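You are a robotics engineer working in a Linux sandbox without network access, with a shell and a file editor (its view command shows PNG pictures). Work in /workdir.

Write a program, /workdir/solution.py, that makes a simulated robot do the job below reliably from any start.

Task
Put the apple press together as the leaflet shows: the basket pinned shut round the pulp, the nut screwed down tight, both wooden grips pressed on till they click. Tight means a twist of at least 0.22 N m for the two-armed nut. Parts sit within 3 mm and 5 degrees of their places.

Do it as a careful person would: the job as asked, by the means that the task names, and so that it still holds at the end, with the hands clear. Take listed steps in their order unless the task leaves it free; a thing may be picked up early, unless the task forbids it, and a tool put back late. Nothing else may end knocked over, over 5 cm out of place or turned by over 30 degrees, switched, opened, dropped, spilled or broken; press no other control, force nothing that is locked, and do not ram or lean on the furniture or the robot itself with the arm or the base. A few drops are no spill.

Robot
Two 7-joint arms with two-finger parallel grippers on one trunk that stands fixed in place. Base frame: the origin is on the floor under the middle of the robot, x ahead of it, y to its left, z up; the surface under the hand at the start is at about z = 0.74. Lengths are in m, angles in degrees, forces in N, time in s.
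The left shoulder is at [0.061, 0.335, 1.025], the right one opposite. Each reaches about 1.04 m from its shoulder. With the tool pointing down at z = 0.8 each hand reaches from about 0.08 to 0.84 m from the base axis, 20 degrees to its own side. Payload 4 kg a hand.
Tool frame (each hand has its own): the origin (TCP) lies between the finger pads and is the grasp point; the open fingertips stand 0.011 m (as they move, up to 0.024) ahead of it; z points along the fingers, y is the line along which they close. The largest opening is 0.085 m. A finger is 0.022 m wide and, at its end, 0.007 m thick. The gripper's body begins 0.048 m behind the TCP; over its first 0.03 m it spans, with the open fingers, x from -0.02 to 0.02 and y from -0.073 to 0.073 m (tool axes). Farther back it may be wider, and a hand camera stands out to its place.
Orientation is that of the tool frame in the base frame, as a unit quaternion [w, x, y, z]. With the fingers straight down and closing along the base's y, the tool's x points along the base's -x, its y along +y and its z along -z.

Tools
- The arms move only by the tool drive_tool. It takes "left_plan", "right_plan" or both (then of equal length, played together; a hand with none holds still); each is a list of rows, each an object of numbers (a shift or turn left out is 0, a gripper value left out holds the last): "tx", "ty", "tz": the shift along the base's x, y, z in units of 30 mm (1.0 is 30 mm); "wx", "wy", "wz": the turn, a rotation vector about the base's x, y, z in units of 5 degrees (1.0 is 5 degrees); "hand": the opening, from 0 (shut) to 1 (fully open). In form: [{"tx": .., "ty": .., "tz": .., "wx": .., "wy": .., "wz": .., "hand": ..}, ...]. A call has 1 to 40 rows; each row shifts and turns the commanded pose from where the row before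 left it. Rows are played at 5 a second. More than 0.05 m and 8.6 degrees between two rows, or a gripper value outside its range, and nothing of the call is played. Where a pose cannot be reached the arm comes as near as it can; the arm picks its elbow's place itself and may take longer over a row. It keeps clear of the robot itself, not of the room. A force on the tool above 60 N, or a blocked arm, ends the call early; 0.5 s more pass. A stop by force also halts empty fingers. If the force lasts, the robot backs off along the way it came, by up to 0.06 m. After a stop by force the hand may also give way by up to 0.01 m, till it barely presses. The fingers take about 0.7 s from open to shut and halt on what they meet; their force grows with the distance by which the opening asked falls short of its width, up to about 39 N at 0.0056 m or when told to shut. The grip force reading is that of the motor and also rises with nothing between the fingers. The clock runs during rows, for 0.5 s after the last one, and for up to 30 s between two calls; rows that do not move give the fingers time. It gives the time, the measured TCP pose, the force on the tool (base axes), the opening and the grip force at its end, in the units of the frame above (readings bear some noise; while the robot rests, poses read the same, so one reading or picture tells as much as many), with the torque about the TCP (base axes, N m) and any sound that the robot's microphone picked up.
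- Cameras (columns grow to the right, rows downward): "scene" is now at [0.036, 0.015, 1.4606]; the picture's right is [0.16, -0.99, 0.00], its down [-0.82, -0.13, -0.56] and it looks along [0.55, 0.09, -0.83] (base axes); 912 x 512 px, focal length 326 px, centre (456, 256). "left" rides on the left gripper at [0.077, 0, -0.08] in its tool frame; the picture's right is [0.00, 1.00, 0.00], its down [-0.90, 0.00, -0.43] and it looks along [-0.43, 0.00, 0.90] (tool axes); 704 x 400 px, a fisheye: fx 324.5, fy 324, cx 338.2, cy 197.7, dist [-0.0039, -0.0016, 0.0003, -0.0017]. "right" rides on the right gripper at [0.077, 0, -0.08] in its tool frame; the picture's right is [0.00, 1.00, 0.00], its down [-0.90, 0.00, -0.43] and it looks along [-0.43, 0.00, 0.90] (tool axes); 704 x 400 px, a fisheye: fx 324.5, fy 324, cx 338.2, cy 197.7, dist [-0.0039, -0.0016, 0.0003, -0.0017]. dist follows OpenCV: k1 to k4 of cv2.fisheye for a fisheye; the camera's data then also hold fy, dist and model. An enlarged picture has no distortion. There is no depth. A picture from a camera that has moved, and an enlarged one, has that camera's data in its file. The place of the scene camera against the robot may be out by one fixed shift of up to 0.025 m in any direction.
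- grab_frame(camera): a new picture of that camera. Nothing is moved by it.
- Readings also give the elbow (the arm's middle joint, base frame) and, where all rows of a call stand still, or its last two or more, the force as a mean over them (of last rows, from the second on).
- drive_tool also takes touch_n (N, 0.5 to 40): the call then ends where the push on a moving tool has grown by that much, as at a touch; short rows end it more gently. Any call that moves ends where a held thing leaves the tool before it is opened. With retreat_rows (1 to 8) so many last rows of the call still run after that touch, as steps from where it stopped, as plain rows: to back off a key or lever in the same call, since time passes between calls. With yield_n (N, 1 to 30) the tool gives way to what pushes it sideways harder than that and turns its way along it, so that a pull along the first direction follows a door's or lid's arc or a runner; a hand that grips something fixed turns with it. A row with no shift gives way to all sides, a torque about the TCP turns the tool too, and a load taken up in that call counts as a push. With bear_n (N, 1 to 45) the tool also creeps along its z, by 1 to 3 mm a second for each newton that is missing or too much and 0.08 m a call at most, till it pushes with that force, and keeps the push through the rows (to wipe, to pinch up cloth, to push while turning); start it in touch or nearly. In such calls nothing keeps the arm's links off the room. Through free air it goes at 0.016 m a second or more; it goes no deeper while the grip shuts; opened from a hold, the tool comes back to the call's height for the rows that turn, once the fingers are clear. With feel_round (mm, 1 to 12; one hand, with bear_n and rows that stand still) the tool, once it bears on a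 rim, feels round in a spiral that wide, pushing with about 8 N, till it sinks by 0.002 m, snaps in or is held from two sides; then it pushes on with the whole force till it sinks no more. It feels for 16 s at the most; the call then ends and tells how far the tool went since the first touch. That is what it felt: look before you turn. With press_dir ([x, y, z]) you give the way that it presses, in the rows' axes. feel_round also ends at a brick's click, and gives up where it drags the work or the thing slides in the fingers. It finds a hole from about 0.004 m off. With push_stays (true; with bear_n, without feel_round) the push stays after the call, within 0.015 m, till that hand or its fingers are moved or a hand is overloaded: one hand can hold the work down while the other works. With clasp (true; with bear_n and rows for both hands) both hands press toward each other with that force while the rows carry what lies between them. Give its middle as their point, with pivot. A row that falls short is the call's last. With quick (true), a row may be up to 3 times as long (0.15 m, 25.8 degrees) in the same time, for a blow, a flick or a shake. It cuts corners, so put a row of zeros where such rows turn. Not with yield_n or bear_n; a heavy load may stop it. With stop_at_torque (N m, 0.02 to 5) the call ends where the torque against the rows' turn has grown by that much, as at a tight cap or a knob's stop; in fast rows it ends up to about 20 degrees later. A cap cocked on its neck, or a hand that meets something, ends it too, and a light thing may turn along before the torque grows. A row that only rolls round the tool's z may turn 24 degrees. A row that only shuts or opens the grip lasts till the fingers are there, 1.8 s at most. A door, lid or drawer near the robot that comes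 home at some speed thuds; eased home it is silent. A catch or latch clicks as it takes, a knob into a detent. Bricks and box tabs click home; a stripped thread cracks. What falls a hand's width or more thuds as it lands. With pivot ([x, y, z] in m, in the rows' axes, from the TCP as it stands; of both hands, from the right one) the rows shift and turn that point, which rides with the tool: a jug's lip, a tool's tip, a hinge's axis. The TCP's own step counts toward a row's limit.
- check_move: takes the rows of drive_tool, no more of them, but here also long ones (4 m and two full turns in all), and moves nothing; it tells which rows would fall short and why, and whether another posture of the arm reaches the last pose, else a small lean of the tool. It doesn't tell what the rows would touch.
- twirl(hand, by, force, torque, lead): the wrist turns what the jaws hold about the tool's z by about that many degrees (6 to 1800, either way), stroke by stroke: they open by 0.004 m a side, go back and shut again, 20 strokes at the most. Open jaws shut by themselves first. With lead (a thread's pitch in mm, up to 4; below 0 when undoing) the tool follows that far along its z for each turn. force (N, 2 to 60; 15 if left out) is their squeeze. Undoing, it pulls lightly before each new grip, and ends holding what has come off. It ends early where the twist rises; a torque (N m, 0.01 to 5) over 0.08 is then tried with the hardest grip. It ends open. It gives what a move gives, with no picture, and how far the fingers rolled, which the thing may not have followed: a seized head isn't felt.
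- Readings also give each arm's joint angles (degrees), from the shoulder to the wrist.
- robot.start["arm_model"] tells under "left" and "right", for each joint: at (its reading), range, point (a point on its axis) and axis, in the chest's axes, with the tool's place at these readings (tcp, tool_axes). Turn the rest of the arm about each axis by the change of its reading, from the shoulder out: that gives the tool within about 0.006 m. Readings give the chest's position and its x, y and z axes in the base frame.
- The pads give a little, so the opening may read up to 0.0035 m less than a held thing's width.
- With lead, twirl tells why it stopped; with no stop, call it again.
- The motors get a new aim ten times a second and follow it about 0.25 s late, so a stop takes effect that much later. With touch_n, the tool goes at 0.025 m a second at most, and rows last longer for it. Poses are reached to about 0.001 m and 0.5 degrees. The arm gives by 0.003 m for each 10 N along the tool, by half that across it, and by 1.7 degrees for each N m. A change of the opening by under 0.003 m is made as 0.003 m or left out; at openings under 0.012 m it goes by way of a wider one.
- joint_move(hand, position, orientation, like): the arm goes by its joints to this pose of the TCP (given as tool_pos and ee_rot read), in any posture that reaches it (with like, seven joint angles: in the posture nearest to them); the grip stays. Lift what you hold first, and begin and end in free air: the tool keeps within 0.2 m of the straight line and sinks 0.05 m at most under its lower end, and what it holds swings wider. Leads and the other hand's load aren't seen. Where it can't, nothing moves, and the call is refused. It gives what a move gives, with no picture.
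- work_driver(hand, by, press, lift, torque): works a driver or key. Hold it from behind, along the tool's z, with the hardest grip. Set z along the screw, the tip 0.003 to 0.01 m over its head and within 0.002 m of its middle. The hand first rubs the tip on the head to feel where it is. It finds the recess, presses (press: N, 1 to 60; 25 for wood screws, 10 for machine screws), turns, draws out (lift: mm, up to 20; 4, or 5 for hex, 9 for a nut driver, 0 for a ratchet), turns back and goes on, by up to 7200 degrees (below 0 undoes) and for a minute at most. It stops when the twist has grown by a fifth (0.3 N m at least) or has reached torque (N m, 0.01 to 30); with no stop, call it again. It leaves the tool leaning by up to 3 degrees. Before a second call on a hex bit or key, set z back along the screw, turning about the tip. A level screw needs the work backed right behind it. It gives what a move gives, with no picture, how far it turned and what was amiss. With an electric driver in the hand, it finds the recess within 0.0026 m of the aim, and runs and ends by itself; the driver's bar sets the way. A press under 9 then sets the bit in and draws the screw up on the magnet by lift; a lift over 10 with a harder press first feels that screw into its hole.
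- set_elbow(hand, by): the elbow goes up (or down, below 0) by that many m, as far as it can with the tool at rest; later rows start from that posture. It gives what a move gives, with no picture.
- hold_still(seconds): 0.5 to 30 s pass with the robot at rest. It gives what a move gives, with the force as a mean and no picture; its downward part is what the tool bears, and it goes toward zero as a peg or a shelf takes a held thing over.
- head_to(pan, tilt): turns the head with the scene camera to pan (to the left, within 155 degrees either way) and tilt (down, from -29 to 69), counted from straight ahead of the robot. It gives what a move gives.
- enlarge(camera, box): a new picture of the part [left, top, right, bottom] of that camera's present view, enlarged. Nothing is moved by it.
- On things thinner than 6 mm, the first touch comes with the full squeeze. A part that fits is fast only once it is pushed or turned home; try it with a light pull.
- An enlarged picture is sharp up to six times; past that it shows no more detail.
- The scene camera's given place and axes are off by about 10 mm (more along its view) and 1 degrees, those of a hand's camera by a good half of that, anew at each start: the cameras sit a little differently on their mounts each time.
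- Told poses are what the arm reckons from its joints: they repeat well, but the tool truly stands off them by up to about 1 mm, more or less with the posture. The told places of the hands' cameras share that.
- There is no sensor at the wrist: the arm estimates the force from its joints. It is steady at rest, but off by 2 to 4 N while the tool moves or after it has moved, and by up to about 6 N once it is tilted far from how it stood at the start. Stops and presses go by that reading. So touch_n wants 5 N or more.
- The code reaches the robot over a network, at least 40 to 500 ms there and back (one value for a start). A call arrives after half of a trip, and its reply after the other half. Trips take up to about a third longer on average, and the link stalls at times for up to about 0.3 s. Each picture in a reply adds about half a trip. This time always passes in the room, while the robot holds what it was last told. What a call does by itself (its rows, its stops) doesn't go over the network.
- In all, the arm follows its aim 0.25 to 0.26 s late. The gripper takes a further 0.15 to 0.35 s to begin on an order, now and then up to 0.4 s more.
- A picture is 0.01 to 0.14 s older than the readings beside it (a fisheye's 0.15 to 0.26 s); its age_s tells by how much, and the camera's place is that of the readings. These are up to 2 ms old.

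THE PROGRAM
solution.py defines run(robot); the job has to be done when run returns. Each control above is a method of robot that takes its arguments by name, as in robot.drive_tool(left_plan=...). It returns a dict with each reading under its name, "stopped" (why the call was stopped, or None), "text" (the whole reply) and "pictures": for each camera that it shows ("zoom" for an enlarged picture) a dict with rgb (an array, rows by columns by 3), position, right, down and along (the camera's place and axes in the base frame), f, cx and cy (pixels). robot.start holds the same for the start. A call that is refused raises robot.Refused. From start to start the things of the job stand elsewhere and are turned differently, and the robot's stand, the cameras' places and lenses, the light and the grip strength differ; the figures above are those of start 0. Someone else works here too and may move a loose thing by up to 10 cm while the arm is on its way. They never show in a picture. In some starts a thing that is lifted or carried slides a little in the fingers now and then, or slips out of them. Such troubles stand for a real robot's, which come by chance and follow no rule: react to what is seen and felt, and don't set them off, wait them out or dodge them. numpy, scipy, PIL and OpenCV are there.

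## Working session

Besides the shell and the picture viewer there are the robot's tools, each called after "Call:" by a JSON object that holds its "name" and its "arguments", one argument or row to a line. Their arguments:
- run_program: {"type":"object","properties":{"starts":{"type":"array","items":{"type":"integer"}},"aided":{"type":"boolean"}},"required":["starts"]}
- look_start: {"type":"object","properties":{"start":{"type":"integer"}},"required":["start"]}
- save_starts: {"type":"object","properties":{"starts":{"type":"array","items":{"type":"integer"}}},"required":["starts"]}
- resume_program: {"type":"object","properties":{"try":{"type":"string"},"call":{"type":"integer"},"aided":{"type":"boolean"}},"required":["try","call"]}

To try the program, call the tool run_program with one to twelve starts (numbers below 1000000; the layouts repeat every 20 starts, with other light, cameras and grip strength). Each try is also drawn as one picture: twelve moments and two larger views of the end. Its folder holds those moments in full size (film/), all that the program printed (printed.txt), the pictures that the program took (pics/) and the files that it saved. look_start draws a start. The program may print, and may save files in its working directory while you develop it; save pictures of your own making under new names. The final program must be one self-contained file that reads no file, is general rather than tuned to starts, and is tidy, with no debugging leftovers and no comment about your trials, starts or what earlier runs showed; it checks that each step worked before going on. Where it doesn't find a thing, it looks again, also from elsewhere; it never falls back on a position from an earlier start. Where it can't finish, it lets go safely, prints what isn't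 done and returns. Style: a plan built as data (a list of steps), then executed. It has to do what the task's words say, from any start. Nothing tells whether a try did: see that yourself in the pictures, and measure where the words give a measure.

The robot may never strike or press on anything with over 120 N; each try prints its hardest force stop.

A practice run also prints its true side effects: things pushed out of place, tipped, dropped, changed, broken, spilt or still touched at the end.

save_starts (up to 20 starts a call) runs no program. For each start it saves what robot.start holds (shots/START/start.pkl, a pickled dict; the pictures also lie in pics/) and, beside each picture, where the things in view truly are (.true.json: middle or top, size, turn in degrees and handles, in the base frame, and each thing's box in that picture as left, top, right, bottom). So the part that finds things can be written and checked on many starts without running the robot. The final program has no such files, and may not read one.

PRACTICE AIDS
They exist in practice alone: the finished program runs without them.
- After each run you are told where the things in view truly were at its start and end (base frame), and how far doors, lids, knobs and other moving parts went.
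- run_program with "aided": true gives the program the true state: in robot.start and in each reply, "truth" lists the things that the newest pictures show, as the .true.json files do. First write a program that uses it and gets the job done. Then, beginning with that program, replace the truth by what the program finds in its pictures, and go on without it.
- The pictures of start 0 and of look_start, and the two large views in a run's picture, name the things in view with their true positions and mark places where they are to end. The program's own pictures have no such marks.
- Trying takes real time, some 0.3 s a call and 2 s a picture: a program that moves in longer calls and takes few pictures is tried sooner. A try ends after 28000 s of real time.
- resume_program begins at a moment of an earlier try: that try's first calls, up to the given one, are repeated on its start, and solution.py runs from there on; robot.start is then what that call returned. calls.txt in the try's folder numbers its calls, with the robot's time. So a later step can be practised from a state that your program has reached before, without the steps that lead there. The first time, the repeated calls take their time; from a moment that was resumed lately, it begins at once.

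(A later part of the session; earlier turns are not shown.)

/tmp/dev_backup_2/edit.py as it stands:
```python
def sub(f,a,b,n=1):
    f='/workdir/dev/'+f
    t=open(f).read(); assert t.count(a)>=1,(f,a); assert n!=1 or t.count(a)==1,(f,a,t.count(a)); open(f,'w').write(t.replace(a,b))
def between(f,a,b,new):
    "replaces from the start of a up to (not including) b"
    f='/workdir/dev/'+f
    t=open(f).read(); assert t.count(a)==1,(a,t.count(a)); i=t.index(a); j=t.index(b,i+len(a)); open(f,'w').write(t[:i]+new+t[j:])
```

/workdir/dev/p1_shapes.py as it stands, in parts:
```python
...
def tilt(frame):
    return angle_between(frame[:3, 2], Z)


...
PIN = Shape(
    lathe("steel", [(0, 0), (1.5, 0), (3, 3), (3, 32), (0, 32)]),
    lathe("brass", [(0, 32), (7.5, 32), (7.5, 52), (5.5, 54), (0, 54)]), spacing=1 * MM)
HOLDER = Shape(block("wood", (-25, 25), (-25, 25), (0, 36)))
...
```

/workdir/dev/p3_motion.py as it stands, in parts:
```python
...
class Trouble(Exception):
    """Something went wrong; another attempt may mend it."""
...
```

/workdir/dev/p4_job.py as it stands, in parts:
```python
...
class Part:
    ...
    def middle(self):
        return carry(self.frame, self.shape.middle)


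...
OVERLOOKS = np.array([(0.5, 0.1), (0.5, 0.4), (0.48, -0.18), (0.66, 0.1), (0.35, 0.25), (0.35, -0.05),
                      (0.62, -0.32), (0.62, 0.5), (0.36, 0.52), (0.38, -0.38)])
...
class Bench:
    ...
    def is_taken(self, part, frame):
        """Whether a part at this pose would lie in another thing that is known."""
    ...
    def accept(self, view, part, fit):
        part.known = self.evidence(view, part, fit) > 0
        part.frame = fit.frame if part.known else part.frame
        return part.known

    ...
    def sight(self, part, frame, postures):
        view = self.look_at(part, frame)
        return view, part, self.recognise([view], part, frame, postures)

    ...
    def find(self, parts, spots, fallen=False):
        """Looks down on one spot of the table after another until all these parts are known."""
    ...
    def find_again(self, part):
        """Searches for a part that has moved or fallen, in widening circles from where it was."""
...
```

```bash
cd /workdir; sed -n 315,432p dev/p4_job.py; cat dev/dbg.py
```

```text
        if any(self.accept(*self.sight(part, socket, [])) for socket in sockets):
            return True
        postures = [rests for rests in (part.kind.rests, *part.kind.falls * fallen) if rests]
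        frames = [pose((*around, 0)) @ rest for rests in postures for rest in rests]
        margin = part.kind.margin * MM
        places = [frame for score, frame in search(view, part.shape, frames, grid(0.2, 1.3 * margin), margin)[:12]
                  if score > 0.22 and not self.is_taken(part, frame) and self.exposure(part, frame, view.eye) > 0.25]
        sightings = (self.sight(part, frame, postures) for frame in places[:8])
        if not fallen:
            return any(self.accept(*sighting) for sighting in sightings)
        hints = [(self.evidence(*sighting, doubt=0.15), sighting[2].frame) for sighting in sightings]
        hints.sort(key=lambda hint: -hint[0])
        return any(self.inspect(part, frame, postures) for evidence, frame in hints[:2] if evidence)

    def find(self, parts, spots, fallen=False):
        """Looks down on one spot of the table after another until all these parts are known."""
        for spot in spots:
            if all(part.known for part in parts):
                return
            view = self.overlook(spot)
            for part in parts:
                if not part.known:
                    self.spot(view, part, spot, fallen)

    def find_again(self, part):
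        """Searches for a part that has moved or fallen, in widening circles from where it was."""
        last = self.pan.middle[:2] if part.frame is None else np.clip(part.middle[:2], (0.32, -0.42), (0.68, 0.55))
        spots = [last, *sorted(OVERLOOKS, key=lambda spot: np.linalg.norm(spot - last))]
        holders = [other for other in self.parts.values()
                   if other.shape is HOLDER and other.known and np.linalg.norm(other.middle[:2] - last) < 0.02]
        for holder in holders:
            holder.known = False
        self.find([*holders, part], spots[:2], fallen=True)
        self.find([part], spots[2:], fallen=True)
        if not part.known:
            raise Trouble(f"the {part.name} is nowhere to be seen")

    def move_pan(self, frame):
        change = frame @ inverse(self.pan.frame)
        for part in self.parts.values():
            if part.fitted or part is self.pan:
                part.frame = change @ part.frame

    def see_press(self):
        """Looks at the press from where the hand is, and brings its pose up to date.

        Once the nut is on, the pan's turn no longer matters and is left as it is: the nut's own is measured.
        """
        pan, last = self.pan, self.pan.frame
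        for _ in range(2):
            view = self.hand.look(carry(pan.frame, 0.08 * Z), 0.13)
            fit = self.fit([view], pan, pan.frame, (4, 4, 0, 0, 0, 0 if self.parts["nut"].fitted else 2))
            if fit.quality > pan.kind.proof:
                self.move_pan(fit.frame)
                return view
            self.move_pan(locate_pan([self.hand.look(last[:3, 3], 0.25)], last, 0.12))
        self.move_pan(last)
        raise Trouble("the pan isn't where it was")

    def view_press(self):
        """Brings the camera over the press, turning the hand no more than is needed, and looks through open fingers."""
        hand = self.hand
        yaw = lean_and_yaw(hand.tool)[1]
        tools = {turn: camera_over(self.pan.frame[:3, 3], 1.11, yaw + turn, 20) for turn in range(-180, 180, 15)}
        self.travel(tools[min(tools, key=lambda turn: hand.strain(tools[turn]) + abs(turn) / 200 + self.whim())])
        hand.spread(WIDEST)
        return self.see_press()

    def see_upright(self, view, part, frame):
        """Fits a part that stands on the press at about this pose, however it is turned."""
        turned = [frame @ at(0, 0, 0, yaw) for yaw in part.kind.turns]
        likeliest = search(view, part.shape, turned, grid(), part.kind.margin * MM)[0][1]
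        return best_fit(self.fit([view], part, start, (3, 3, 2, 2, 2, 8)) for start in (frame, likeliest))

    def seat_pose(self, seat):
        return self.parts[seat.base].frame @ seat.place

    def sits(self, part, seat):
        """Looks whether a part sits on its seat; if it does, it counts as a part of the press from then on."""
        view, place = self.view_press(), self.seat_pose(seat)
        yaw = bearing((inverse(place) @ part.frame)[:3, 0]) if len(part.kind.turns) > 1 else 0
        place = place @ at(0, 0, 0, yaw)
        fit = best_fit((self.see_upright(view, part, raised(place, lift * MM)) for lift in (0, 8, 16)), lead=0.06)
        part.known = fit.quality > 0.6 and outline(view, part, fit.frame) > 0.1
        if not part.known:
            return False
        error = inverse(place) @ fit.frame
        part.fitted = apart(place, fit.frame) < 4 * MM and error[2, 3] < seat.slack + 2 * MM and tilt(error) < 5
        part.frame = fit.frame
        return part.fitted

    # Handling things

    def cost(self, hand, room, frame, grasp, wider):
        """How hard it is to have a hand at a grasp of a part at this pose; infinite where it can't be done."""
        tool = frame @ grasp.tool
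        strain = hand.strain(raised(tool, 0.05)) if tool[2, 2] < 0.2 else np.inf
        if strain > 2:
            return np.inf
        return strain + 5 * abs(tool[2, 1]) + room.crowding(tool, grasp.width, grasp.width + wider)

    def plan(self, part, grasps, goals):
        """The best hand and grasp to take a part to one of some goals, given as (pose, cost); None if there is none."""
        room, best, least = Room(self.scenery(part)), None, np.inf
        for hand in self.hands.values():
            for grasp in grasps:
                taking = grasp.cost + self.whim() + self.cost(hand, room, part.frame, grasp, TAKING)
                for goal, extra in goals:
                    if taking + extra < least:
                        cost = taking + extra + self.cost(hand, room, goal, grasp, LEAVING)
                        best, least = ((hand, grasp), cost) if cost < least else (best, least)
        return best

    def best_goal(self, goals):
        """Of some goals for the load, given as (pose, cost), the one that suits the hand best."""
        hand = self.hand
        room, grasp = Room(self.scenery(hand.load)), Grasp(inverse(hand.hold), round(hand.opening, 3), 0)
        return min(goals, key=lambda goal: (goal[1] + self.cost(hand, room, goal[0], grasp, LEAVING),


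# ===== development wrapper =====
import pickle as _pk, time as _tm, traceback as _tb, os as _os
np.set_printoptions(precision=2, suppress=True, linewidth=220)
_ST = {"t": 0.0, "truth": None, "n": 0, "rec": [], "log": "log.txt", "pics": 0}
def note(*a):
    with open(_ST["log"], "a") as f: __import__("builtins").print("%6.1f" % _ST["t"], *a, file=f)
def _truth_frame(t):
    n=t['name']; c=np.array([*t['centre'][:2],t['foot_top_z'][0]]); y=t['yaw']
    if 'pan' in n: return 'PAN',pose(c+.0131*toward(y+90),Z*(y-90))
    if 'half' in n: return ('BLACK_HALF' if 'black' in n else 'RED_HALF'),pose(c-.028*toward(y+90),Z*(y+90))
    for k,s in (('holder','HOLDER'),('brass','PIN'),('disc','DISC'),('spacer','SPACER'),('washer','WASHER'),('nut','NUT'),('grip','GRIP'),('leaflet','LEAFLET')):
        if k in n: return s,pose(c,Z*(y+90*(s=='LEAFLET')))
    return None,None
def _watch(r):
    seen = _ST.setdefault("seen", [])
    for t in r["truth"]:
        c = np.array(t["centre"]); same = [u for u in seen if u["name"] == t["name"]]
        near = min(same, key=lambda u: np.linalg.norm(c - u["centre"]), default=None)
        if near and np.linalg.norm(c - near["centre"]) < .004 and abs(near["tilt"] - t["tilt"]) < 4: continue
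        held = any(h + "_tool_pos" in r and r[h + "_grasp_force"] > 8 and np.linalg.norm(c - r[h + "_tool_pos"]) < .075 for h in ("left", "right"))
        if held or "left_tool_pos" not in r: continue
        if _ST["n"] > 40: note("      TRUTH", t["name"], np.round(c * 1000), "tilt", t["tilt"], "yaw", t["yaw"], "foot", t["foot_top_z"][0])
        seen.append(t)
class _Spy:
    def __init__(s, robot): s._r = robot; s.start = robot.start; s.Refused = getattr(robot, "Refused", RuntimeError)
    def __getattr__(s, name):
        def f(**k):
            r = getattr(s._r, name)(**k); _ST["n"] += 1; _ST["t"] = r.get("time_s", _ST["t"])
            if r.get("truth"): _ST["truth"] = r["truth"]; _watch(r)
            q = dict(r); q["pictures"] = {c: {**p, "rgb": cv2.imencode(".png", p["rgb"], [cv2.IMWRITE_PNG_COMPRESSION, 1])[1]} for c, p in (r.get("pictures") or {}).items()}
            _ST["rec"].append((name, k, q))
            h = k.get("hand") or k.get("camera") or ("left" if "left_plan" in k else "right")
            extra = [l[:150] for l in r["text"].split("\n") if l and not l.startswith(("left_", "right_", "chest", "head", "time_s", "left joints", "right joints"))]
            if name == "enlarge": return r
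            if h + "_tool_pos" not in r: note("#%d" % _ST["n"], name, extra); return r
            w, x, y, z = r[h + "_ee_rot"]; T = pose(r[h + "_tool_pos"], Rotation.from_quat([x, y, z, w]).as_rotvec(degrees=True)); l, yw = lean_and_yaw(T)
            o = {a: b for a, b in k.items() if not a.endswith("_plan") and a != "hand"}
            note("    #%d" % _ST["n"], name[:5], h[0], np.round(T[:3, 3] * 1000, 1), "yaw %.1f lean %.1f" % (yw, np.linalg.norm(l)), "F", r[h + "_ft_force"], "w", r[h + "_grip_width"], "j7", r[h + "_joint angles"][6], o or "", extra or "")
            return r
        return f
_refine = refine
def refine(views, shape, start, *a, **k):
    t0 = _tm.time(); fit = _refine(views, shape, start, *a, **k)
    nm = [n for n, s in globals().items() if s is shape and n.isupper()]; nm = nm[0] if nm else "?"; out = ""
    c = [(t, _truth_frame(t)[1]) for t in _ST["truth"] or [] if _truth_frame(t)[0] == nm]
    if c:
        t, T = min(c, key=lambda x: np.linalg.norm(x[1][:3, 3] - fit.frame[:3, 3]))
        out = "| true-err %s yaw %.1f truetilt %s" % (np.round((fit.frame[:3, 3] - T[:3, 3]) * 1000, 1), wrap(bearing(fit.frame[:3, 0]) - bearing(T[:3, 0])), t["tilt"])
    note("  fit #%d" % _ST["n"], nm, "q %.2f" % fit.quality, np.round(fit.frame[:3, 3] * 1000, 1), "yaw %.1f tilt %.1f" % (bearing(fit.frame[:3, 0]), tilt(fit.frame)), "d", np.round((fit.frame[:3, 3] - start[:3, 3]) * 1000, 1), out)
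    if "hook" in _ST: _ST["hook"](views, shape, start, fit, a, k)
    return fit
_print = __import__("builtins").print
def print(*a):
    _print(*a)
    if _ST.get("live"): note("SAY", *a)
def _wrap(cls, name, show):
    f = getattr(cls, name)
    def g(s, *a, **k):
        t0 = _tm.process_time(); r = f(s, *a, **k); note("  >", name, *show(s, a, k, r), "cpu %.1f" % (_tm.process_time() - t0)); return r
    setattr(cls, name, g)
def _acc(s, a, k, r):
    view, part, fit = a[:3]
    n = [len(visible_edges(view, part.shape, fit.frame, 300, b).points) for b in ([view.fingers, *s.scenery(part)], ())]
    return part.name, "%.2f" % r, "q %.2f" % fit.quality, "score %.2f" % contrast(view, part.shape, fit.frame, grid(), .7 * part.kind.margin * MM)[0], "share %.2f" % (n[0] / max(n[1], 1)), "tilt %.0f" % tilt(fit.frame), np.round(carry(fit.frame, part.shape.middle) * 1000), k or ""
_wrap(Bench, "evidence", _acc)
_wrap(Bench, "inspect", lambda s, a, k, r: (a[0].name, r, a[0].middle * 1000, "tilt %.0f" % tilt(a[0].frame)))
_wrap(Bench, "sits", lambda s, a, k, r: (a[0].name, r, (inverse(s.seat_pose(a[1])) @ a[0].frame)[:3, 3] * 1000, "tilt %.1f" % tilt(a[0].frame)))
_wrap(Bench, "see_load", lambda s, a, k, r: (r, inverse(s.hand.hold)[:3, 3] * 1000))
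_wrap(Bench, "plan", lambda s, a, k, r: (a[0].name, r and (r[0].side, "pitch %.0f" % (180 - tilt(r[1].tool)), "wrist %.0f" % r[0].wrist(a[0].frame @ r[1].tool), "strain %.2f" % r[0].strain(a[0].frame @ r[1].tool))))
_attempt = attempt
def attempt(bench, action, *a):
    def f(bench, *a):
        note("STEP", action.__name__, a[:1], bench.setbacks, "call", _ST["n"])
        _ST.setdefault("states", []).append(dict(n=_ST["n"], step=[i for i, s in enumerate(PLAN) if s[1] is action and s[2][:1] == a[:1]], parts={k: (p.frame, p.known, p.fitted) for k, p in bench.parts.items()}, mounts={k: h.mount for k, h in bench.hands.items()}, tables={k: h.table for k, h in bench.hands.items()}, hand=bench.hand and bench.hand.side))
        return action(bench, *a)
    return _attempt(bench, f, *a)
_run = run
def run(robot):
    _ST["live"] = True
    try: _run(_Spy(robot))
    except Exception: note(_tb.format_exc()); _print(_tb.format_exc())
    finally:
        if "hook" not in _ST: _pk.dump((dict(robot.start), _ST["rec"]), open("rec.pkl", "wb")); _pk.dump(_ST.get("states"), open("states.pkl", "wb"))
```

```bash
cd /workdir; cat dev/p1_shapes.py
```

```text
"""Puts the apple press together as its leaflet shows.

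Every part is known by its shape and colours. The hand cameras find the parts by these models, on
the table, in the fingers and on the press. PLAN, at the end of the file, lists the leaflet's steps.
Lengths are in m and angles in degrees, unless a name or a comment says otherwise.
"""
from copy import copy
from dataclasses import dataclass
from functools import cache
from itertools import combinations, pairwise

import cv2
import numpy as np
from scipy.spatial import cKDTree
from scipy.spatial.transform import Rotation

MM = 0.001
TABLE = 0.74
X, Y, Z = np.eye(3)


# ---------------------------------------------------------------------------------------- poses

def pose(place=(0, 0, 0), turn=(0, 0, 0)):
    """A 4 x 4 pose from a place and a rotation vector."""
    result = np.eye(4)
    result[:3, :3] = Rotation.from_rotvec(np.asarray(turn, float), degrees=True).as_matrix()
    result[:3, 3] = place
    return result


def at(x, y, z, yaw=0):
    """A level pose, in mm."""
    return pose(np.array([x, y, z]) * MM, yaw * Z)


def raised(frame, by):
    return pose(by * Z) @ frame


def levelled(frame, height):
    return raised(frame, height - frame[2, 3])


def pivoted(frame, point, turn):
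    return pose(point, turn) @ pose(-point) @ frame


def inverse(frame):
    return np.linalg.inv(frame)


def carry(frame, points):
    """Points given in a frame, as seen from outside it."""
    return np.asarray(points) @ frame[:3, :3].T + frame[:3, 3]


def unit(vectors):
    return vectors / np.maximum(np.linalg.norm(vectors, axis=-1, keepdims=True), 1e-12)


def wrap(angle):
    return (angle + 180) % 360 - 180


def bearing(vector):
    return np.degrees(np.arctan2(vector[1], vector[0]))


def toward(angle):
    return np.array([np.cos(np.radians(angle)), np.sin(np.radians(angle)), 0])


def angle_between(a, b):
    return np.degrees(np.arccos(np.clip(unit(a) @ unit(b), -1, 1)))


def swing(a, b):
    """The rotation vector that takes direction a to direction b by the shortest way."""
    return unit(np.cross(a, b)) * angle_between(a, b)


def tilt(frame):
    return angle_between(frame[:3, 2], Z)


def apart(a, b):
    """The distance between two poses, seen from above."""
    return np.linalg.norm(a[:2, 3] - b[:2, 3])


# --------------------------------------------------------------------------------------- shapes

@dataclass
class Piece:
    """A closed solid: a cross-section (second axis of grid) swept along a path (first axis)."""
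    grid: np.ndarray
    colour: str
    traced: bool = True


def capped(grid):
    """Closes both ends of an open sweep."""
    first, last = (np.broadcast_to(end.mean(0), end.shape)[None] for end in (grid[0], grid[-1]))
    return np.concatenate([first, grid, last])


def lathe(colour, profile, at=(0, 0), arc=None, traced=True):
    """A solid of revolution; profile lists (radius, height) in mm, outward and then upward."""
    radius, height = np.array(profile, float).T
    start, end = arc or (0, 360)
    count = int(np.ceil((end - start) / 360 * (8 * np.sqrt(radius.max()) if traced else 20)))
    angles = np.radians(np.linspace(start, end, count + 1))[:, None]
    grid = np.stack([at[0] + radius * np.cos(angles), at[1] + radius * np.sin(angles),
                     height + 0 * angles], -1) * MM
    return Piece(capped(grid) if arc else grid[:-1], colour, traced)


def block(colour, xs, ys, zs, traced=True):
    """A box between the given bounds, in mm."""
    (x0, x1), (y0, y1), (z0, z1) = sorted(xs), sorted(ys), sorted(zs)
    grid = [[(x0, y, z0), (x1, y, z0), (x1, y, z1), (x0, y, z1)] for y in (y0, y1)]
    return Piece(capped(np.array(grid, float) * MM), colour, traced)


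def cover(quads, spacing):
    """Points all over some faces."""
    points = []
    for a, b, c, d in quads:
        s, t = (np.linspace(0, 1, 2 + int(np.linalg.norm(side) / spacing))[:, None] for side in (b - a, d - a))
        points += [(1 - k) * (a + s * (b - a)) + k * (d + s * (c - d)) for k in t]
    points = np.concatenate(points)
    return points[np.unique(np.round(points / spacing), axis=0, return_index=True)[1]]


class Shape:
    """The faces of some pieces, points on those faces, and points along the edges between them."""

    def __init__(self, *pieces, spacing=2 * MM):
        quads, colours, edges = [], [], []
        for piece in pieces:
            a = piece.grid
            b, d = np.roll(a, -1, 0), np.roll(a, -1, 1)
            corners = np.stack([a, b, np.roll(b, -1, 1), d], 2)
            area = np.cross(corners[:, :, 2] - a, d - b)
            real = np.linalg.norm(area, axis=2) > 1e-10
            normal = unit(area)
            quads.append(corners[real])
            colours += [piece.colour] * real.sum()
            for end, axis in ((b, 1), (d, 0)) if piece.traced else ():
                keep = real & np.roll(real, 1, axis) & (np.linalg.norm(end - a, axis=2) > 1e-6)
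                for p, q, n, m in zip(a[keep], end[keep], normal[keep], np.roll(normal, 1, axis)[keep]):
                    count = max(1, round(np.linalg.norm(q - p) / spacing)) if n @ m < 0.9999 else 0
                    edges += [(p + (q - p) * (i + 0.5) / count, unit(q - p), n, m, piece.colour)
                              for i in range(count)]
        self.quads, self.colours = np.concatenate(quads), np.array(colours)
        self.normals = unit(np.cross(self.quads[:, 2] - self.quads[:, 0], self.quads[:, 3] - self.quads[:, 1]))
        self.points, self.tangents, self.left, self.right, self.edge_colours = (
            np.array([edge[i] for edge in edges]) for i in range(5))
        self.corners, self.cloud = self.quads.reshape(-1, 3), cover(self.quads, 2 * spacing)
        self.middle = (self.corners.min(0) + self.corners.max(0)) / 2
        self.radius = np.linalg.norm(self.cloud - self.middle, axis=1).max()

    def lowest(self, frame):
        return carry(frame, self.corners)[:, 2].min()

    def hides(self, eye, points):
        """Which points lie behind this shape, seen from eye (all in the shape's frame)."""
        front = ((eye - self.quads[:, 0]) * self.normals).sum(1) > 0
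        quads, normals = self.quads[front] - eye, self.normals[front]
        rays = (points - eye).astype(np.float32)
        hit = rays @ normals.T < (quads[:, 0] * normals).sum(1) - 0.3 * MM
        for i in range(4):
            hit &= rays @ np.cross(quads[:, i], quads[:, (i + 1) % 4]).T.astype(np.float32) <= 0
        return hit.any(1)


def basket_half(eye_colour, low, high):
    eye = [(3.75, low), (8, low), (8, high), (5.3, high), (3.75, high - 1.3)]
    return Shape(
        *(lathe("wood", [(56.5, 0), (64, 0), (64, 85), (56.5, 85)], arc=(a - 8.8, a + 8.8))
          for a in range(-80, 81, 20)),
        *(lathe("black", [(64, z), (65.7, z), (65.7, z + 13), (64, z + 13)], arc=(-88, 88), traced=False)
          for z in (14, 58)),
        *(lathe(eye_colour, eye, at=(0, y)) for y in (-80, 80)),
        spacing=3 * MM)


def ring(colour, radius, height, bevel):
    return Shape(lathe(colour, [
        (9, 1.5), (10.5, 0), (radius - bevel, 0), (radius, bevel), (radius, height - bevel),
        (radius - bevel, height), (10.5, height), (9, height - 1.5)]))


# The press's x axis points along the spout, a basket half's to its middle stave, the nut's along an arm.
PAN = Shape(
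    lathe("red", [(87, 30), (92, 30), (92, 42.2), (87, 42.8)], arc=(6, 354)),
    lathe("red", [(0, 24), (88, 24), (88, 30), (0, 30)], traced=False),
    block("red", (88, 118), (-9, 9), (26, 30), traced=False),
    *(block("red", (91, 118.5), (side * 9, side * 12.5), (26, 40)) for side in (-1, 1)),
    lathe("pulp", [(0, 30), (54, 30), (54, 85), (49, 90), (0, 90)], traced=False),
    lathe("steel", [(0, 90), (7.8, 90), (7.8, 177), (0, 177)], traced=False),
    lathe("steel", [(0, 177), (8, 177), (8, 178), (5.5, 181.5), (0, 181.5)]),
    spacing=3 * MM)
SPOUT = Shape(block("red", (95, 118.5), (-12.5, 12.5), (26, 40)))
BLACK_HALF = basket_half("black", 45, 58.4)
RED_HALF = basket_half("red", 59.3, 73)
PIN = Shape(
    lathe("steel", [(0, 0), (1.5, 0), (3, 3), (3, 32), (0, 32)]),
    lathe("brass", [(0, 32), (7.5, 32), (7.5, 52), (5.5, 54), (0, 54)]), spacing=1 * MM)
HOLDER = Shape(block("wood", (-25, 25), (-25, 25), (0, 36)))
DISC = Shape(lathe("wood", [(9.2, 0), (54, 0), (54.3, 11.5), (53.5, 13), (20, 13), (20, 32), (9.2, 32)]))
SPACER = ring("brown", 25, 15, 1)
WASHER = ring("steel", 19, 8, 0.4)
NUT = Shape(
    lathe("red", [(8.3, 0), (15.5, 0), (15.5, 24), (9.4, 24), (8.3, 22.8)]),
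    *(block("red", (side * 15, side * 45), (-5.8, 5.8), (9, 17)) for side in (-1, 1)),
    *(lathe("red", [(0, 10), (9, 10), (9, 19), (0, 19)], at=(x, 0)) for x in (-53, 53)),
    *(lathe("steel", [(0, 19), (4, 19), (4, 38), (2.7, 40), (0, 40)], at=(x, 0)) for x in (-53, 53)))
GRIP = Shape(lathe("wood", [(4.3, 0), (10, 0), (10, 20), (12, 25), (12, 37), (9, 42), (0, 42), (0, 21), (4.3, 21)]),
             spacing=1.5 * MM)
LEAFLET = Shape(Piece(capped(np.array(
    [[(-96, y, 0), (-94, y, 0), (40, y, 265), (38, y, 265)] for y in (-210, 210)]) * MM), "paper"), spacing=10 * MM)


def fingertip(opening):
    """How far the fingertips stand ahead of the TCP: they swing on a link as they open."""
    return np.sqrt(0.0575 ** 2 - (opening / 2 - 0.0058) ** 2) - 0.0332


@cache
def hand_shape(opening, whole=True):
    """The fingers and the palm in the tool frame, at an opening in mm; with whole, also the wrist and camera."""
    gap, tip = opening / 2, fingertip(opening * MM) / MM
    boxes = [((-20, 20), (-40, 40), (-80, -48))]
    for side in (-1, 1):
        boxes += [((-11.5, 11.5), (side * gap, side * (gap + 8)), (tip - 20, tip)),
                  ((-13, 13), (side * gap, side * (gap + 15)), (tip - 38, tip - 18)),
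                  ((-19, 19), (side * gap, side * (gap + 33)), (tip - 62, tip - 38)),
                  ((-19, 19), (side * 20, side * (62 + 0.28 * gap)), (-80, tip - 62))]
    if whole:
        boxes += [((-40, 40), (-45, 45), (-140, -78)), ((-55, 55), (-55, 55), (-330, -140)),
                  ((40, 97), (-20, 20), (-115, -82)), ((40, 100), (-62, 62), (-190, -125))]
    return Shape(*(block("black", *box, traced=False) for box in boxes), spacing=4 * MM)
```

```bash
cd /workdir; cat dev/p2_vision.py dev/p3_motion.py
```

```text
# --------------------------------------------------------------------------------------- vision

# Middle and spread of log(red / green), log(blue / green) and log(brightness), in a picture
# that is balanced so that the table reads TABLE_RGB.
TABLE_RGB = np.array([120, 150, 120])
COLOURS = {
    "table": ((-0.21, -0.21, -0.2), (0.035, 0.06, 0.6)),
    "wood": ((0.24, -0.5, -0.6), (0.1, 0.12, 0.6)),
    "brown": ((0.28, -0.31, -0.9), (0.12, 0.09, 0.35)),
    "red": ((0.88, -0.18, -1.0), (0.27, 0.12, 0.6)),
    "black": ((-0.06, -0.14, -1.8), (0.09, 0.1, 0.45)),
    "steel": ((-0.05, -0.15, -0.2), (0.04, 0.07, 0.5)),
    "brass": ((0.17, -1.15, -0.6), (0.16, 0.23, 0.6)),
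    "paper": ((-0.04, -0.13, 0.25), (0.05, 0.07, 0.3)),
}


def table_colour(rgb, expected=None):
    """The colour of the table in a picture: of its green pixels, or of those with the expected hue."""
    pixels = rgb[::4, ::4].reshape(-1, 3).astype(float)
    pixels = pixels[pixels.min(1) > 50]
    if expected is None:
        return np.median(pixels[pixels.argmax(1) == 1], 0)
    alike = pixels[np.ptp(np.log(pixels / expected), axis=1) < 0.06]
    return expected * np.median(alike / expected) if len(alike) > rgb.size / 500 else expected


def sample(image, pixels):
    flat = pixels.reshape(-1, pixels.shape[-2], 2).astype(np.float32)
    values = cv2.remap(image, flat, None, cv2.INTER_LINEAR, borderMode=cv2.BORDER_REPLICATE)
    return values.reshape(pixels.shape[:-1] + image.shape[2:])


class View:
    """An enlarged picture with its camera. mount corrects the camera's told pose; fingers is (shape, pose)."""

    def __init__(self, picture, mount, table, fingers):
        self.lens, self.mount, self.fingers = picture, mount, fingers
        self.told = np.eye(4)
        self.told[:3] = np.column_stack([picture[key] for key in ("right", "down", "along", "position")])
        self.rgb = cv2.GaussianBlur((picture["rgb"] * TABLE_RGB / table + 6).astype(np.float32), (0, 0), 0.9)
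        red, green, blue = np.moveaxis(self.rgb, 2, 0)
        self.features = np.log(np.stack([red / green, blue / green, (red + green + blue) / 408], 2))
        self.maps = {}

    @property
    def eye(self):
        return (self.told @ self.mount)[:3, 3]

    def project(self, points, change=np.eye(4)):
        lens, seen = self.lens, carry(inverse(self.told @ self.mount @ change), points)
        return seen[..., :2] / np.maximum(seen[..., 2:], MM) * lens["f"] + (lens["cx"], lens["cy"])

    def shows(self, points):
        pixels = self.project(points)
        return ((pixels > 3) & (pixels < np.array(self.rgb.shape[1::-1]) - 4)).all(-1)

    def likeness(self, colour):
        """How well each pixel agrees with a colour, from 0 to 1."""
        if colour not in self.maps:
            middle, spread = np.array(COLOURS[colour], np.float32)
            self.maps[colour] = 1 / (1 + ((((self.features - middle) / spread) ** 2).sum(2) / 7) ** 3)
        return self.maps[colour]


@dataclass
class Edges:
    """Points on the visible edges of a shape; rim marks those on its outline."""
    points: np.ndarray
    outward: np.ndarray
    colours: np.ndarray
    rim: np.ndarray


def some(items, most):
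    """About so many of the items, spread evenly but in step with no pattern among them."""
    return items[np.arange(len(items)) * 0.618034 % 1 * len(items) < most]


def visible_edges(view, shape, frame, most, blockers=()):
    eye = carry(inverse(frame), view.eye)
    rays = unit(eye - shape.points)
    left, right = (rays * shape.left).sum(1), (rays * shape.right).sum(1)
    rim = left * right < 0
    crease = (np.minimum(left, right) > 0.1) & ((shape.left * shape.right).sum(1) < 0.8)
    across = np.cross(shape.tangents, rays)
    chosen = np.flatnonzero((rim | crease) & (np.linalg.norm(across, axis=1) > 0.25))
    chosen = chosen[view.shows(carry(frame, shape.points[chosen]))] if blockers else chosen
    chosen = some(chosen, most)
    for other, place in [(shape, frame), *blockers]:
        there = inverse(place) @ frame
        chosen = chosen[~other.hides(carry(there, eye), carry(there, shape.points[chosen]))]
    across = unit(across[chosen])
    across *= np.sign((across * (shape.left + shape.right)[chosen]).sum(1) + 1e-9)[:, None]
    return Edges(shape.points[chosen], across, shape.edge_colours[chosen], rim[chosen])


def contrast(view, shape, frame, shifts, margin):
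    """For each shift of a shape: how well each of its colours ends, and the table begins, along its outline."""
    edges = visible_edges(view, shape, frame, 300)
    eye = carry(inverse(frame), view.eye)
    inside, outside = (edges.points + side * margin * edges.outward for side in (-1, 1))
    outline = edges.rim & shape.hides(eye, 2 * inside - eye) & ~shape.hides(eye, 2 * outside - eye)
    # Upright steel mirrors the table, so it only counts where there is nothing else.
    colours = set(edges.colours[outline]) - {"steel"} or set(edges.colours[outline])
    scores, weights = [np.zeros(len(shifts))], [1e-6]
    for colour in sorted(colours):
        group = np.flatnonzero(outline & (edges.colours == colour))
        weights.append(np.sqrt(len(group)))
        group = some(group, 32)
        inner, outer = (view.project(carry(frame, side[group]) + shifts[:, None]) for side in (inside, outside))
        own, other = view.likeness(colour), (1 - view.likeness(colour) + view.likeness("table")) / 2
        scores.append(np.log((sample(own, inner) * sample(other, outer)).mean(1) + 0.02))
    return np.exp(np.average(scores, 0, weights)) * bool(colours)


def grid(reach=0, step=1):
    """Level shifts on a square lattice that reaches so far each way."""
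    ticks = step * np.arange(-round(reach / step), round(reach / step) + 1)
    return np.stack(np.meshgrid(ticks, ticks, 0), -1).reshape(-1, 3)


def search(view, shape, frames, shifts, margin):
    """The best places of a shape among all frames and shifts, as (score, pose), best first."""
    found = []
    for frame in frames:
        scores = contrast(view, shape, frame, shifts, margin)
        for _ in range(3):
            best = scores.argmax()
            found.append((scores[best], pose(shifts[best]) @ frame))
            scores[np.linalg.norm(shifts - shifts[best], axis=1) < shape.radius] = -1
    distinct = []
    for score, frame in sorted(found, key=lambda item: -item[0]):
        middle = carry(frame, shape.middle)
        if all(np.linalg.norm(middle - carry(other, shape.middle)) > 0.6 * shape.radius for _, other in distinct):
            distinct.append((score, frame))
    return distinct


def match_edges(view, frame, edges, reach):
    """Looks across each edge for the picture's own. Gives pixels, normals, pixels a metre and strengths."""
    points = carry(frame, edges.points)
    pixels = view.project(points)
    normals = (view.project(carry(frame, edges.points + MM * edges.outward)) - pixels) / MM
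    scales = np.linalg.norm(normals, axis=1)
    normals = unit(normals)
    width = max(reach * np.median(scales), 1.5)
    steps = np.arange(-int(2 * width) - 8, int(2 * width) + 9) / 2
    line = pixels[:, None] + normals[:, None] * steps[:, None]
    rgb = sample(view.rgb, line)
    slope = np.linalg.norm(np.roll(rgb, -2, 1) - np.roll(rgb, 2, 1), axis=2)
    slope[:, :2] = slope[:, -2:] = 0
    strength = slope / (0.05 * rgb.mean(2) + 4)
    peak = (slope >= np.roll(slope, 1, 1)) & (slope >= np.roll(slope, -1, 1)) & (abs(steps) <= width)
    score = peak * strength ** 2 / (strength ** 2 + 1)
    for colour in np.unique(edges.colours):
        group = edges.colours == colour
        own = sample(view.likeness(colour) - 0.5 * view.likeness("table"), line[group])
        score[group] *= 0.6 + 0.25 * np.roll(own, 6, 1) - 0.15 * np.roll(own, -6, 1) * edges.rim[group, None]
    rows, best = np.arange(len(points)), (score * np.exp(-(steps / width) ** 2)).argmax(1).clip(1, len(steps) - 2)
    before, at, after = (slope[rows, best + i] for i in (-1, 0, 1))
    offsets = steps[best] + np.clip((before - after) / np.minimum(before - 2 * at + after, -1e-6), -1, 1) / 4
    return pixels + normals * offsets[:, None], normals, scales, score[rows, best] * view.shows(points)


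@dataclass
class Fit:
    """A pose, the share of the shape's edges that the pictures bear out, and the camera's correction."""
    frame: np.ndarray
    quality: float
    change: np.ndarray


def refine(views, shape, start, spread, axes=np.eye(4), blockers=(), reach=4 * MM, mount_spread=(0,) * 6):
    """Fits a shape's edges to pictures. spread: how far it may shift (mm) and turn about the given axes."""
    centre = axes.copy()
    centre[:3, 3] = carry(start, shape.middle)
    spreads = np.array([*spread, *mount_spread]) * np.tile([MM, MM, MM, 1, 1, 1], 2)
    free = np.eye(12)[spreads > 0] * spreads

    def unpack(values):
        v = values @ free
        return centre @ pose(v[:3], v[3:6]) @ inverse(centre) @ start, pose(v[6:9], v[9:])

    def misses(values):
        frame, change = unpack(values)
        return np.concatenate([((view.project(carry(frame, edges.points), change) - pixels) * normals).sum(1) / scales
                               for view, edges, (pixels, normals, scales, _) in matches])

    values = np.zeros(len(free))
    for width in np.repeat(np.geomspace(reach, 0.8 * MM, 5), 2):
        frame, change = unpack(values)
        matches = []
        for view in views:
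            moved = copy(view)
            moved.mount = view.mount @ change
            edges = visible_edges(moved, shape, frame, 700, [view.fingers, *blockers])
            if len(edges.points) < 8:
                return Fit(start, 0, np.eye(4))
            matches.append((view, edges, match_edges(moved, frame, edges, width)))
        scales, strengths = (np.concatenate([match[2][i] for match in matches]) for i in (2, 3))
        noise = np.maximum(width / 3, 0.6 / scales)
        slopes = np.array([misses(values + 1e-3 * step) - misses(values) for step in np.eye(len(free))]).T * 1e3
        for _ in range(3):
            miss = misses(values)
            weights = strengths / (noise ** 2 + miss ** 2) * 60 * len(views) / len(miss)
            values -= np.linalg.solve(slopes.T * weights @ slopes + np.eye(len(free)), slopes.T * weights @ miss + values)
    agreed = np.minimum(strengths / 0.4, 1) * (abs(misses(values)) < 0.4 * MM + 0.7 / scales)
    frame, change = unpack(values)
    return Fit(frame, agreed.mean(), change)


def locate_pan(views, around, reach):
    """The pan's pose, to a few mm, from pictures whose cameras may disagree by as much."""
    places = [search(view, PAN, [around], grid(reach, 3 * MM), 6 * MM)[0][1][:3, 3] for view in views]
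    spout = max(range(0, 360, 3), key=lambda yaw: sum(
        contrast(view, SPOUT, pose(place, yaw * Z), grid(), 5 * MM)[0] for view, place in zip(views, places)))
    return pose(np.mean(places, 0), spout * Z)


# ---------------------------------------------------------------------------------------- hands

SHOULDERS = {"left": np.array([0.061, 0.335, 1.025]), "right": np.array([0.061, -0.335, 1.025])}
UPPER_ARM, FOREARM, WRIST_TO_TCP = 0.4208, 0.3143, 0.3095
CAMERA = pose((0.077, 0, -0.08)) @ pose(turn=-25.5 * Y) @ pose(turn=90 * Z)
WIDEST = 0.085
MIDLINE = 0.08  # each hand keeps to its own side of this y where it can
EASY_JOINTS = [-30, 20, 0, 80, 0, 85, 15]


class Trouble(Exception):
    """Something went wrong; another attempt may mend it."""


def pointing(yaw, pitch=0):
    """The tool pointing down with its camera toward yaw + 180; pitch leans its body away from the camera."""
    return pose(turn=yaw * Z) @ pose(turn=(180 + pitch) * Y)


def backed(tool, by):
    return tool @ pose(-by * Z)


def camera_over(point, height, yaw, pitch):
    """The tool's pose that has its camera straight over a point, at a height."""
    tool = pointing(yaw, pitch)
    return pose(np.array([point[0], point[1], height]) - (tool @ CAMERA)[:3, 3]) @ tool


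def camera_on(point, distance, tool):
    """A tool's pose, shifted so that its camera has a point at a distance, clear of the fingers."""
    return pose(point - carry(tool @ CAMERA, distance * unit(Z - 0.14 * Y))) @ tool


def lean_and_yaw(tool):
    lean = swing(-Z, tool[:3, 2])
    return lean, bearing(-(pose(turn=-lean) @ tool)[:3, 0])


def headroom(tool, opening):
    """How far a hand could sink before its fingertips touch the table or its body comes close to it."""
    corners = hand_shape(round(opening / MM)).corners
    return min(carry(tool, corners)[:, 2] - 0.06 * (fingertip(opening) - corners[:, 2])) - TABLE


def drive_row(start, end):
    shift = (end[:3, 3] - start[:3, 3]) / 0.03
    turn = Rotation.from_matrix(end[:3, :3] @ start[:3, :3].T).as_rotvec(degrees=True) / 5
    return dict(zip(("tx", "ty", "tz", "wx", "wy", "wz"), map(float, (*shift, *turn))))


class Hand:
    """One arm with its gripper and camera. readings is shared by both hands and holds the newest reply.

    load is the part in the fingers, hold its pose in the tool frame; snaps counts the snaps heard.
    """

    def __init__(self, robot, side, readings):
        self.robot, self.side, self.readings = robot, side, readings
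        self.shoulder = SHOULDERS[side]
        self.mount = np.eye(4)
        self.table = table_colour(readings["pictures"][side]["rgb"])
        self.load = self.hold = None
        self.snaps = 0

    @property
    def tool(self):
        w, x, y, z = self.readings[f"{self.side}_ee_rot"]
        return pose(self.readings[f"{self.side}_tool_pos"], Rotation.from_quat([x, y, z, w]).as_rotvec(degrees=True))

    @property
    def opening(self):
        return self.readings[f"{self.side}_grip_width"]

    @property
    def torque(self):
        """The torque on the tool about the vertical."""
        return self.readings[f"{self.side}_moment"][2]

    @property
    def body(self):
        """Points all over the hand and its load, in the tool frame."""
        points = hand_shape(round(self.opening / MM)).cloud
        return np.concatenate([points, carry(self.hold, self.load.shape.cloud)]) if self.load else points

    @property
    def joints(self):
        return self.readings[f"{self.side}_joint angles"]

    @property
    def twisted(self):
        """Whether the shoulder has wound itself round toward the end of its range."""
        return max(abs(self.joints[0]), abs(self.joints[2])) > 120

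    def easy_yaw(self, point):
        """The tool's yaw over a point that leaves the last joint in the middle of its range."""
        return bearing(point[:2] - self.shoulder[:2]) + 180

    def wrist(self, tool):
        """Roughly how far the last joint stands from the middle of its range at a pose."""
        return wrap(lean_and_yaw(tool)[1] - self.easy_yaw(tool[:3, 3]))

    def strain(self, tool):
        """How hard a pose is on the arm; over 2 it is too near the trunk, or the end of its reach or of a joint."""
        wrist = backed(tool, WRIST_TO_TCP)[:3, 3]
        stretch, along = np.linalg.norm(wrist - self.shoulder), unit(wrist - self.shoulder)
        across = max((MIDLINE - wrist[1]) * np.sign(self.shoulder[1]), 0)
        from_trunk = max(np.hypot(wrist[0], max(abs(wrist[1]) - 0.3, 0)), 0.05)
        cosine = np.clip((FOREARM ** 2 + stretch ** 2 - UPPER_ARM ** 2) / (2 * FOREARM * stretch), -1, 1)
        forearm = cosine * along - np.sqrt(1 - cosine ** 2) * unit(Z - along * along[2])
        bend, roll = angle_between(forearm, tool[:3, 2]), self.wrist(tool)
        return (((stretch - 0.495) / 0.21) ** 8 + ((bend - 62) / 45) ** 8 + (roll / 130) ** 8
                + (roll / 300) ** 2 + (across / 0.22) ** 2 + (0.16 / from_trunk) ** 6)

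    def call(self, control, **arguments):
        """Calls a control of the robot, and notices when the load is lost."""
        try:
            reply = getattr(self.robot, control)(**arguments)
        except self.robot.Refused as refusal:
            raise Trouble(f"{control} was refused: {refusal}") from refusal
        self.readings.update(reply)
        self.snaps += any("heard" in line and "snap" in line for line in reply["text"].splitlines())
        if part := self.load:
            part.frame = self.tool @ self.hold
            if self.opening < 3 * MM or "left the tool" in reply["text"]:
                self.load, part.known = None, False
                raise Trouble(f"the {part.name} slipped out of the fingers")
        return reply

    def drive(self, rows, **options):
        """Plays some rows. Tells whether they all ran, with no stop and none out of reach."""
        reply = self.call("drive_tool", **{f"{self.side}_plan": rows}, **options)
        return not reply["stopped"] and "out of reach" not in reply["text"]

    def path(self, start, goal, step):
        """Poses along a straight line, turning the way round that the wrist's range allows."""
        (lean, yaw), (last_lean, last_yaw) = lean_and_yaw(start), lean_and_yaw(goal)
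        shift, turn = goal[:3, 3] - start[:3, 3], wrap(last_yaw - yaw)
        if abs(turn) > 20:
            rough = self.wrist(goal) - self.joints[6] * (1 if self.side == "right" else -1)
            turn = rough + wrap(turn - rough)
        count = int(max(np.linalg.norm(shift) / step, (abs(turn) + np.linalg.norm(last_lean - lean)) / 8)) + 1
        return [pose(start[:3, 3] + k * shift, lean + k * (last_lean - lean)) @ pointing(yaw + k * turn)
                for k in np.linspace(0, 1, count + 1)]

    def follow(self, goals, step, **options):
        """Goes straight from goal to goal and settles. Tells whether it got through without a stop."""
        poses = [self.tool]
        for goal in goals:
            poses += self.path(poses[-1], goal, step)[1:]
        rows = [drive_row(*pair) for pair in pairwise(poses + poses[-1:] * 2)]
        return all(self.drive(rows[i:i + 40], **options) for i in range(0, len(rows), 40))

    def move(self, *goals, step=0.02):
        if not self.follow(goals, step):
            raise Trouble(f"the {self.side} arm was stopped on its way")

    def feel(self, goal, step=3 * MM, force=6):
        """Goes slowly toward a pose until it touches something. Gives the distance that is left."""
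        self.follow([goal], step, touch_n=force)
        return np.linalg.norm(goal[:3, 3] - self.tool[:3, 3])

    def jump(self, goal):
        """Goes to a pose by the joints and into an easy posture, on a way that isn't known beforehand."""
        x, y, z, w = map(float, Rotation.from_matrix(goal[:3, :3]).as_quat())
        self.call("joint_move", hand=self.side, position=goal[:3, 3].tolist(), orientation=[w, x, y, z],
                  like=EASY_JOINTS)

    def roll(self, by, step=6, **options):
        """Turns about the vertical. Tells whether it got through without a stop."""
        count = int(abs(by) / step) + 1
        return self.drive([{"wz": float(by / count / 5)}] * count + [{"wz": 0.0}], **options)

    def spread(self, opening):
        self.load = None
        self.drive([{"hand": float(min(opening / WIDEST, 1))}])

    def look(self, point, half):
        """An enlarged picture that shows a point and so much room round it."""
        seen = carry(inverse(self.tool @ CAMERA), point)
        middle = (338, 198) + 324 * unit(seen[:2]) * np.radians(angle_between(seen, Z))
        size = np.clip(324 * np.arctan(half / np.linalg.norm(seen)), 45, 200)
        middle = np.clip(middle, size, np.array([704, 400]) - size)
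        reply = self.call("enlarge", camera=self.side, box=[int(edge) for edge in (*middle - size, *middle + size)])
        picture = reply["pictures"]["zoom"]
        fingers = hand_shape(round(self.opening / MM), False), self.tool
        return View(picture, self.mount, table_colour(picture["rgb"], self.table), fingers)


class Room:
    """The free room over the table between some things, given as (shape, pose)."""

    def __init__(self, things):
        self.tree = cKDTree(np.concatenate([carry(frame, shape.cloud) for shape, frame in things] + [-Z[None]]))
        self.crowdings = {}

    def gaps(self, points, most):
        return np.minimum(self.tree.query(points, distance_upper_bound=most)[0], most)

    def clear(self, tool, body, margin):
        """The lowest pose, from this one up, at which a body keeps a margin from everything."""
        while True:
            points = carry(tool, body)
            if min(self.gaps(points, margin).min(), points[:, 2].min() - TABLE) >= margin:
                return tool
            tool = raised(tool, 0.007)

    def crowding(self, tool, width, opening):
        """How cramped a hand is that opens from a width: 0 with room to spare, infinite where it would touch."""
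        key = (*tool[:3].round(3).flat, width, opening)
        if key not in self.crowdings:
            self.crowdings[key] = np.inf
            if headroom(tool, width) > -2.5 * MM:
                cloud = hand_shape(round(opening / MM)).cloud
                gaps = self.gaps(carry(tool, cloud[cloud[:, 2] < fingertip(opening) - 6 * MM]), 0.015)
                if gaps.min() > 3 * MM:
                    self.crowdings[key] = 300 * ((0.015 - gaps) ** 2).sum()
        return self.crowdings[key]
```

```bash
cd /workdir; sed -n 308,330p dev/p4_job.py; cat dev/edit.py; cat dev/build.sh; cat dev/lg.sh; sh dev/lg.sh 026 58 200 | grep -v '^ *[0-9.]* *#' | grep -n -i 'holder' | head -40
```

```text
        return not self.is_taken(part, fit.frame) and any(self.accept(view, part, fit) for view in views)

    def spot(self, view, part, around, fallen):
        """Searches a wide picture round a point of the table, and looks closely at the likeliest places."""
        pins = [frame for shape, frame in self.scenery() if shape is PIN]
        sockets = [frame @ at(0, 0, 4) for shape, frame in self.scenery() if shape is HOLDER and part.shape is PIN
                   and view.shows(frame[:3, 3]) and all(apart(frame, pin) > 0.01 for pin in pins)]
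        if any(self.accept(*self.sight(part, socket, [])) for socket in sockets):
            return True
        postures = [rests for rests in (part.kind.rests, *part.kind.falls * fallen) if rests]
        frames = [pose((*around, 0)) @ rest for rests in postures for rest in rests]
        margin = part.kind.margin * MM
        places = [frame for score, frame in search(view, part.shape, frames, grid(0.2, 1.3 * margin), margin)[:12]
                  if score > 0.22 and not self.is_taken(part, frame) and self.exposure(part, frame, view.eye) > 0.25]
        sightings = (self.sight(part, frame, postures) for frame in places[:8])
        if not fallen:
            return any(self.accept(*sighting) for sighting in sightings)
        hints = [(self.evidence(*sighting, doubt=0.15), sighting[2].frame) for sighting in sightings]
        hints.sort(key=lambda hint: -hint[0])
        return any(self.inspect(part, frame, postures) for evidence, frame in hints[:2] if evidence)

    def find(self, parts, spots, fallen=False):
        """Looks down on one spot of the table after another until all these parts are known."""
def sub(f,a,b,n=1):
    f='/workdir/dev/'+f
    t=open(f).read(); assert t.count(a)>=1,(f,a); assert n!=1 or t.count(a)==1,(f,a,t.count(a)); open(f,'w').write(t.replace(a,b))
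def between(f,a,b,new):
    "replaces from the start of a up to (not including) b"
    f='/workdir/dev/'+f
    t=open(f).read(); assert t.count(a)==1,(a,t.count(a)); i=t.index(a); j=t.index(b,i+len(a)); open(f,'w').write(t[:i]+new+t[j:])
cd /workdir/dev; cat p1_shapes.py p2_vision.py p3_motion.py p4_job.py "$@" dbg.py > ../solution.py; python -c "exec(open('../solution.py').read()); print('ok', CAMERA)"
# lg.sh RUN START [width]: log without plain moves
grep -v "^ *[0-9.]*     #[0-9]* drive.*j7 [-0-9.]*  *$" /workdir/runs/$(printf %03d $1)_start$2/log.txt | sed 's/np.float32//g; s/the force on the tool changed by as much as was asked.*/TOUCH/; s/stopped in row//; s/true-err/E/; s/truetilt/tt/' | cut -c1-${3:-200}grep: /workdir/runs/022_start58/log.txt: No such file or directory
```

```bash
cd /workdir/dev; cp -r /workdir/dev /tmp/dev_backup_3; python - <<'E'
from edit import *
sub('p4_job.py','''        sightings = (self.sight(part, frame, postures) for frame in places[:8])
        if not fallen:
            return any(self.accept(*sighting) for sighting in sightings)
''','''        sightings = (self.sight(part, frame, postures) for frame in places[:8])
        sightings = (sighting for sighting in sightings if not self.is_taken(part, sighting[2].frame))
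        if not fallen:
            return any(self.accept(*sighting) for sighting in sightings)
''')
between('p4_job.py','    def find_again(self, part):','    def move_pan','''    def find_again(self, part):
        """Searches for a part that has moved or fallen, in widening circles from where it was.

        A pin may have gone with its holder, or stand in one that hasn't been found yet.
        """
        last = self.pan.middle[:2] if part.frame is None else np.clip(part.middle[:2], (0.32, -0.42), (0.68, 0.55))
        holders = [other for other in self.parts.values() if other.shape is HOLDER and part.shape is PIN]
        for holder in holders:
            holder.known = holder.known and np.linalg.norm(holder.middle[:2] - last) > 0.02
        for spot in (last, *sorted(OVERLOOKS, key=lambda spot: np.linalg.norm(spot - last))):
            self.find([*holders, part], [spot], fallen=True)
            if part.known:
                return
        raise Trouble(f"the {part.name} is nowhere to be seen")

''')
sub('dbg.py','''(a[0].name, r, a[0].middle * 1000, "tilt %.0f" % tilt(a[0].frame)))''','''(a[0].name, r) + ((a[0].middle * 1000, "tilt %.0f" % tilt(a[0].frame)) if a[0].frame is not None else ()))''')
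E
sh build.sh; sh lg.sh 26 58 200 | grep -v '^ *[0-9.]*     #' | grep -i 'holder' | head -30
```

```text
ok [[ 0.   -0.9  -0.43  0.08]
 [ 1.    0.    0.    0.  ]
 [ 0.   -0.43  0.9  -0.08]
 [ 0.    0.    0.    1.  ]]
 103.4   fit #56 HOLDER q 0.54 [661.2 394.1 740. ] yaw 16.4 tilt 0.0 d [-0.  -0.7 -0. ] | E [-9.8 -3.9 -0. ] yaw 90.4 tt 0
 103.4   fit #56 HOLDER q 0.99 [671.6 397.1 739.9] yaw 16.1 tilt 0.0 d [ 0.4  0.3 -0.1] | E [ 0.6 -0.9 -0.1] yaw 90.1 tt 0
 103.4   > evidence first holder 0.81 q 0.99 score 0.82 share 0.68 tilt 0 [672. 397. 758.]  cpu 0.0
 103.4   fit #57 HOLDER q 0.53 [661.2 394.1 740. ] yaw 16.4 tilt 0.0 d [-0.  -0.7 -0. ] | E [-9.8 -3.9 -0. ] yaw 90.4 tt 0
 103.4   fit #57 HOLDER q 1.00 [671.6 397.2 739.9] yaw 16.1 tilt 0.0 d [ 0.4  0.4 -0.1] | E [ 0.6 -0.8 -0.1] yaw 90.1 tt 0
 103.4   > evidence second holder 0.82 q 1.00 score 0.82 share 0.68 tilt 0 [672. 397. 758.]  cpu 0.0
```

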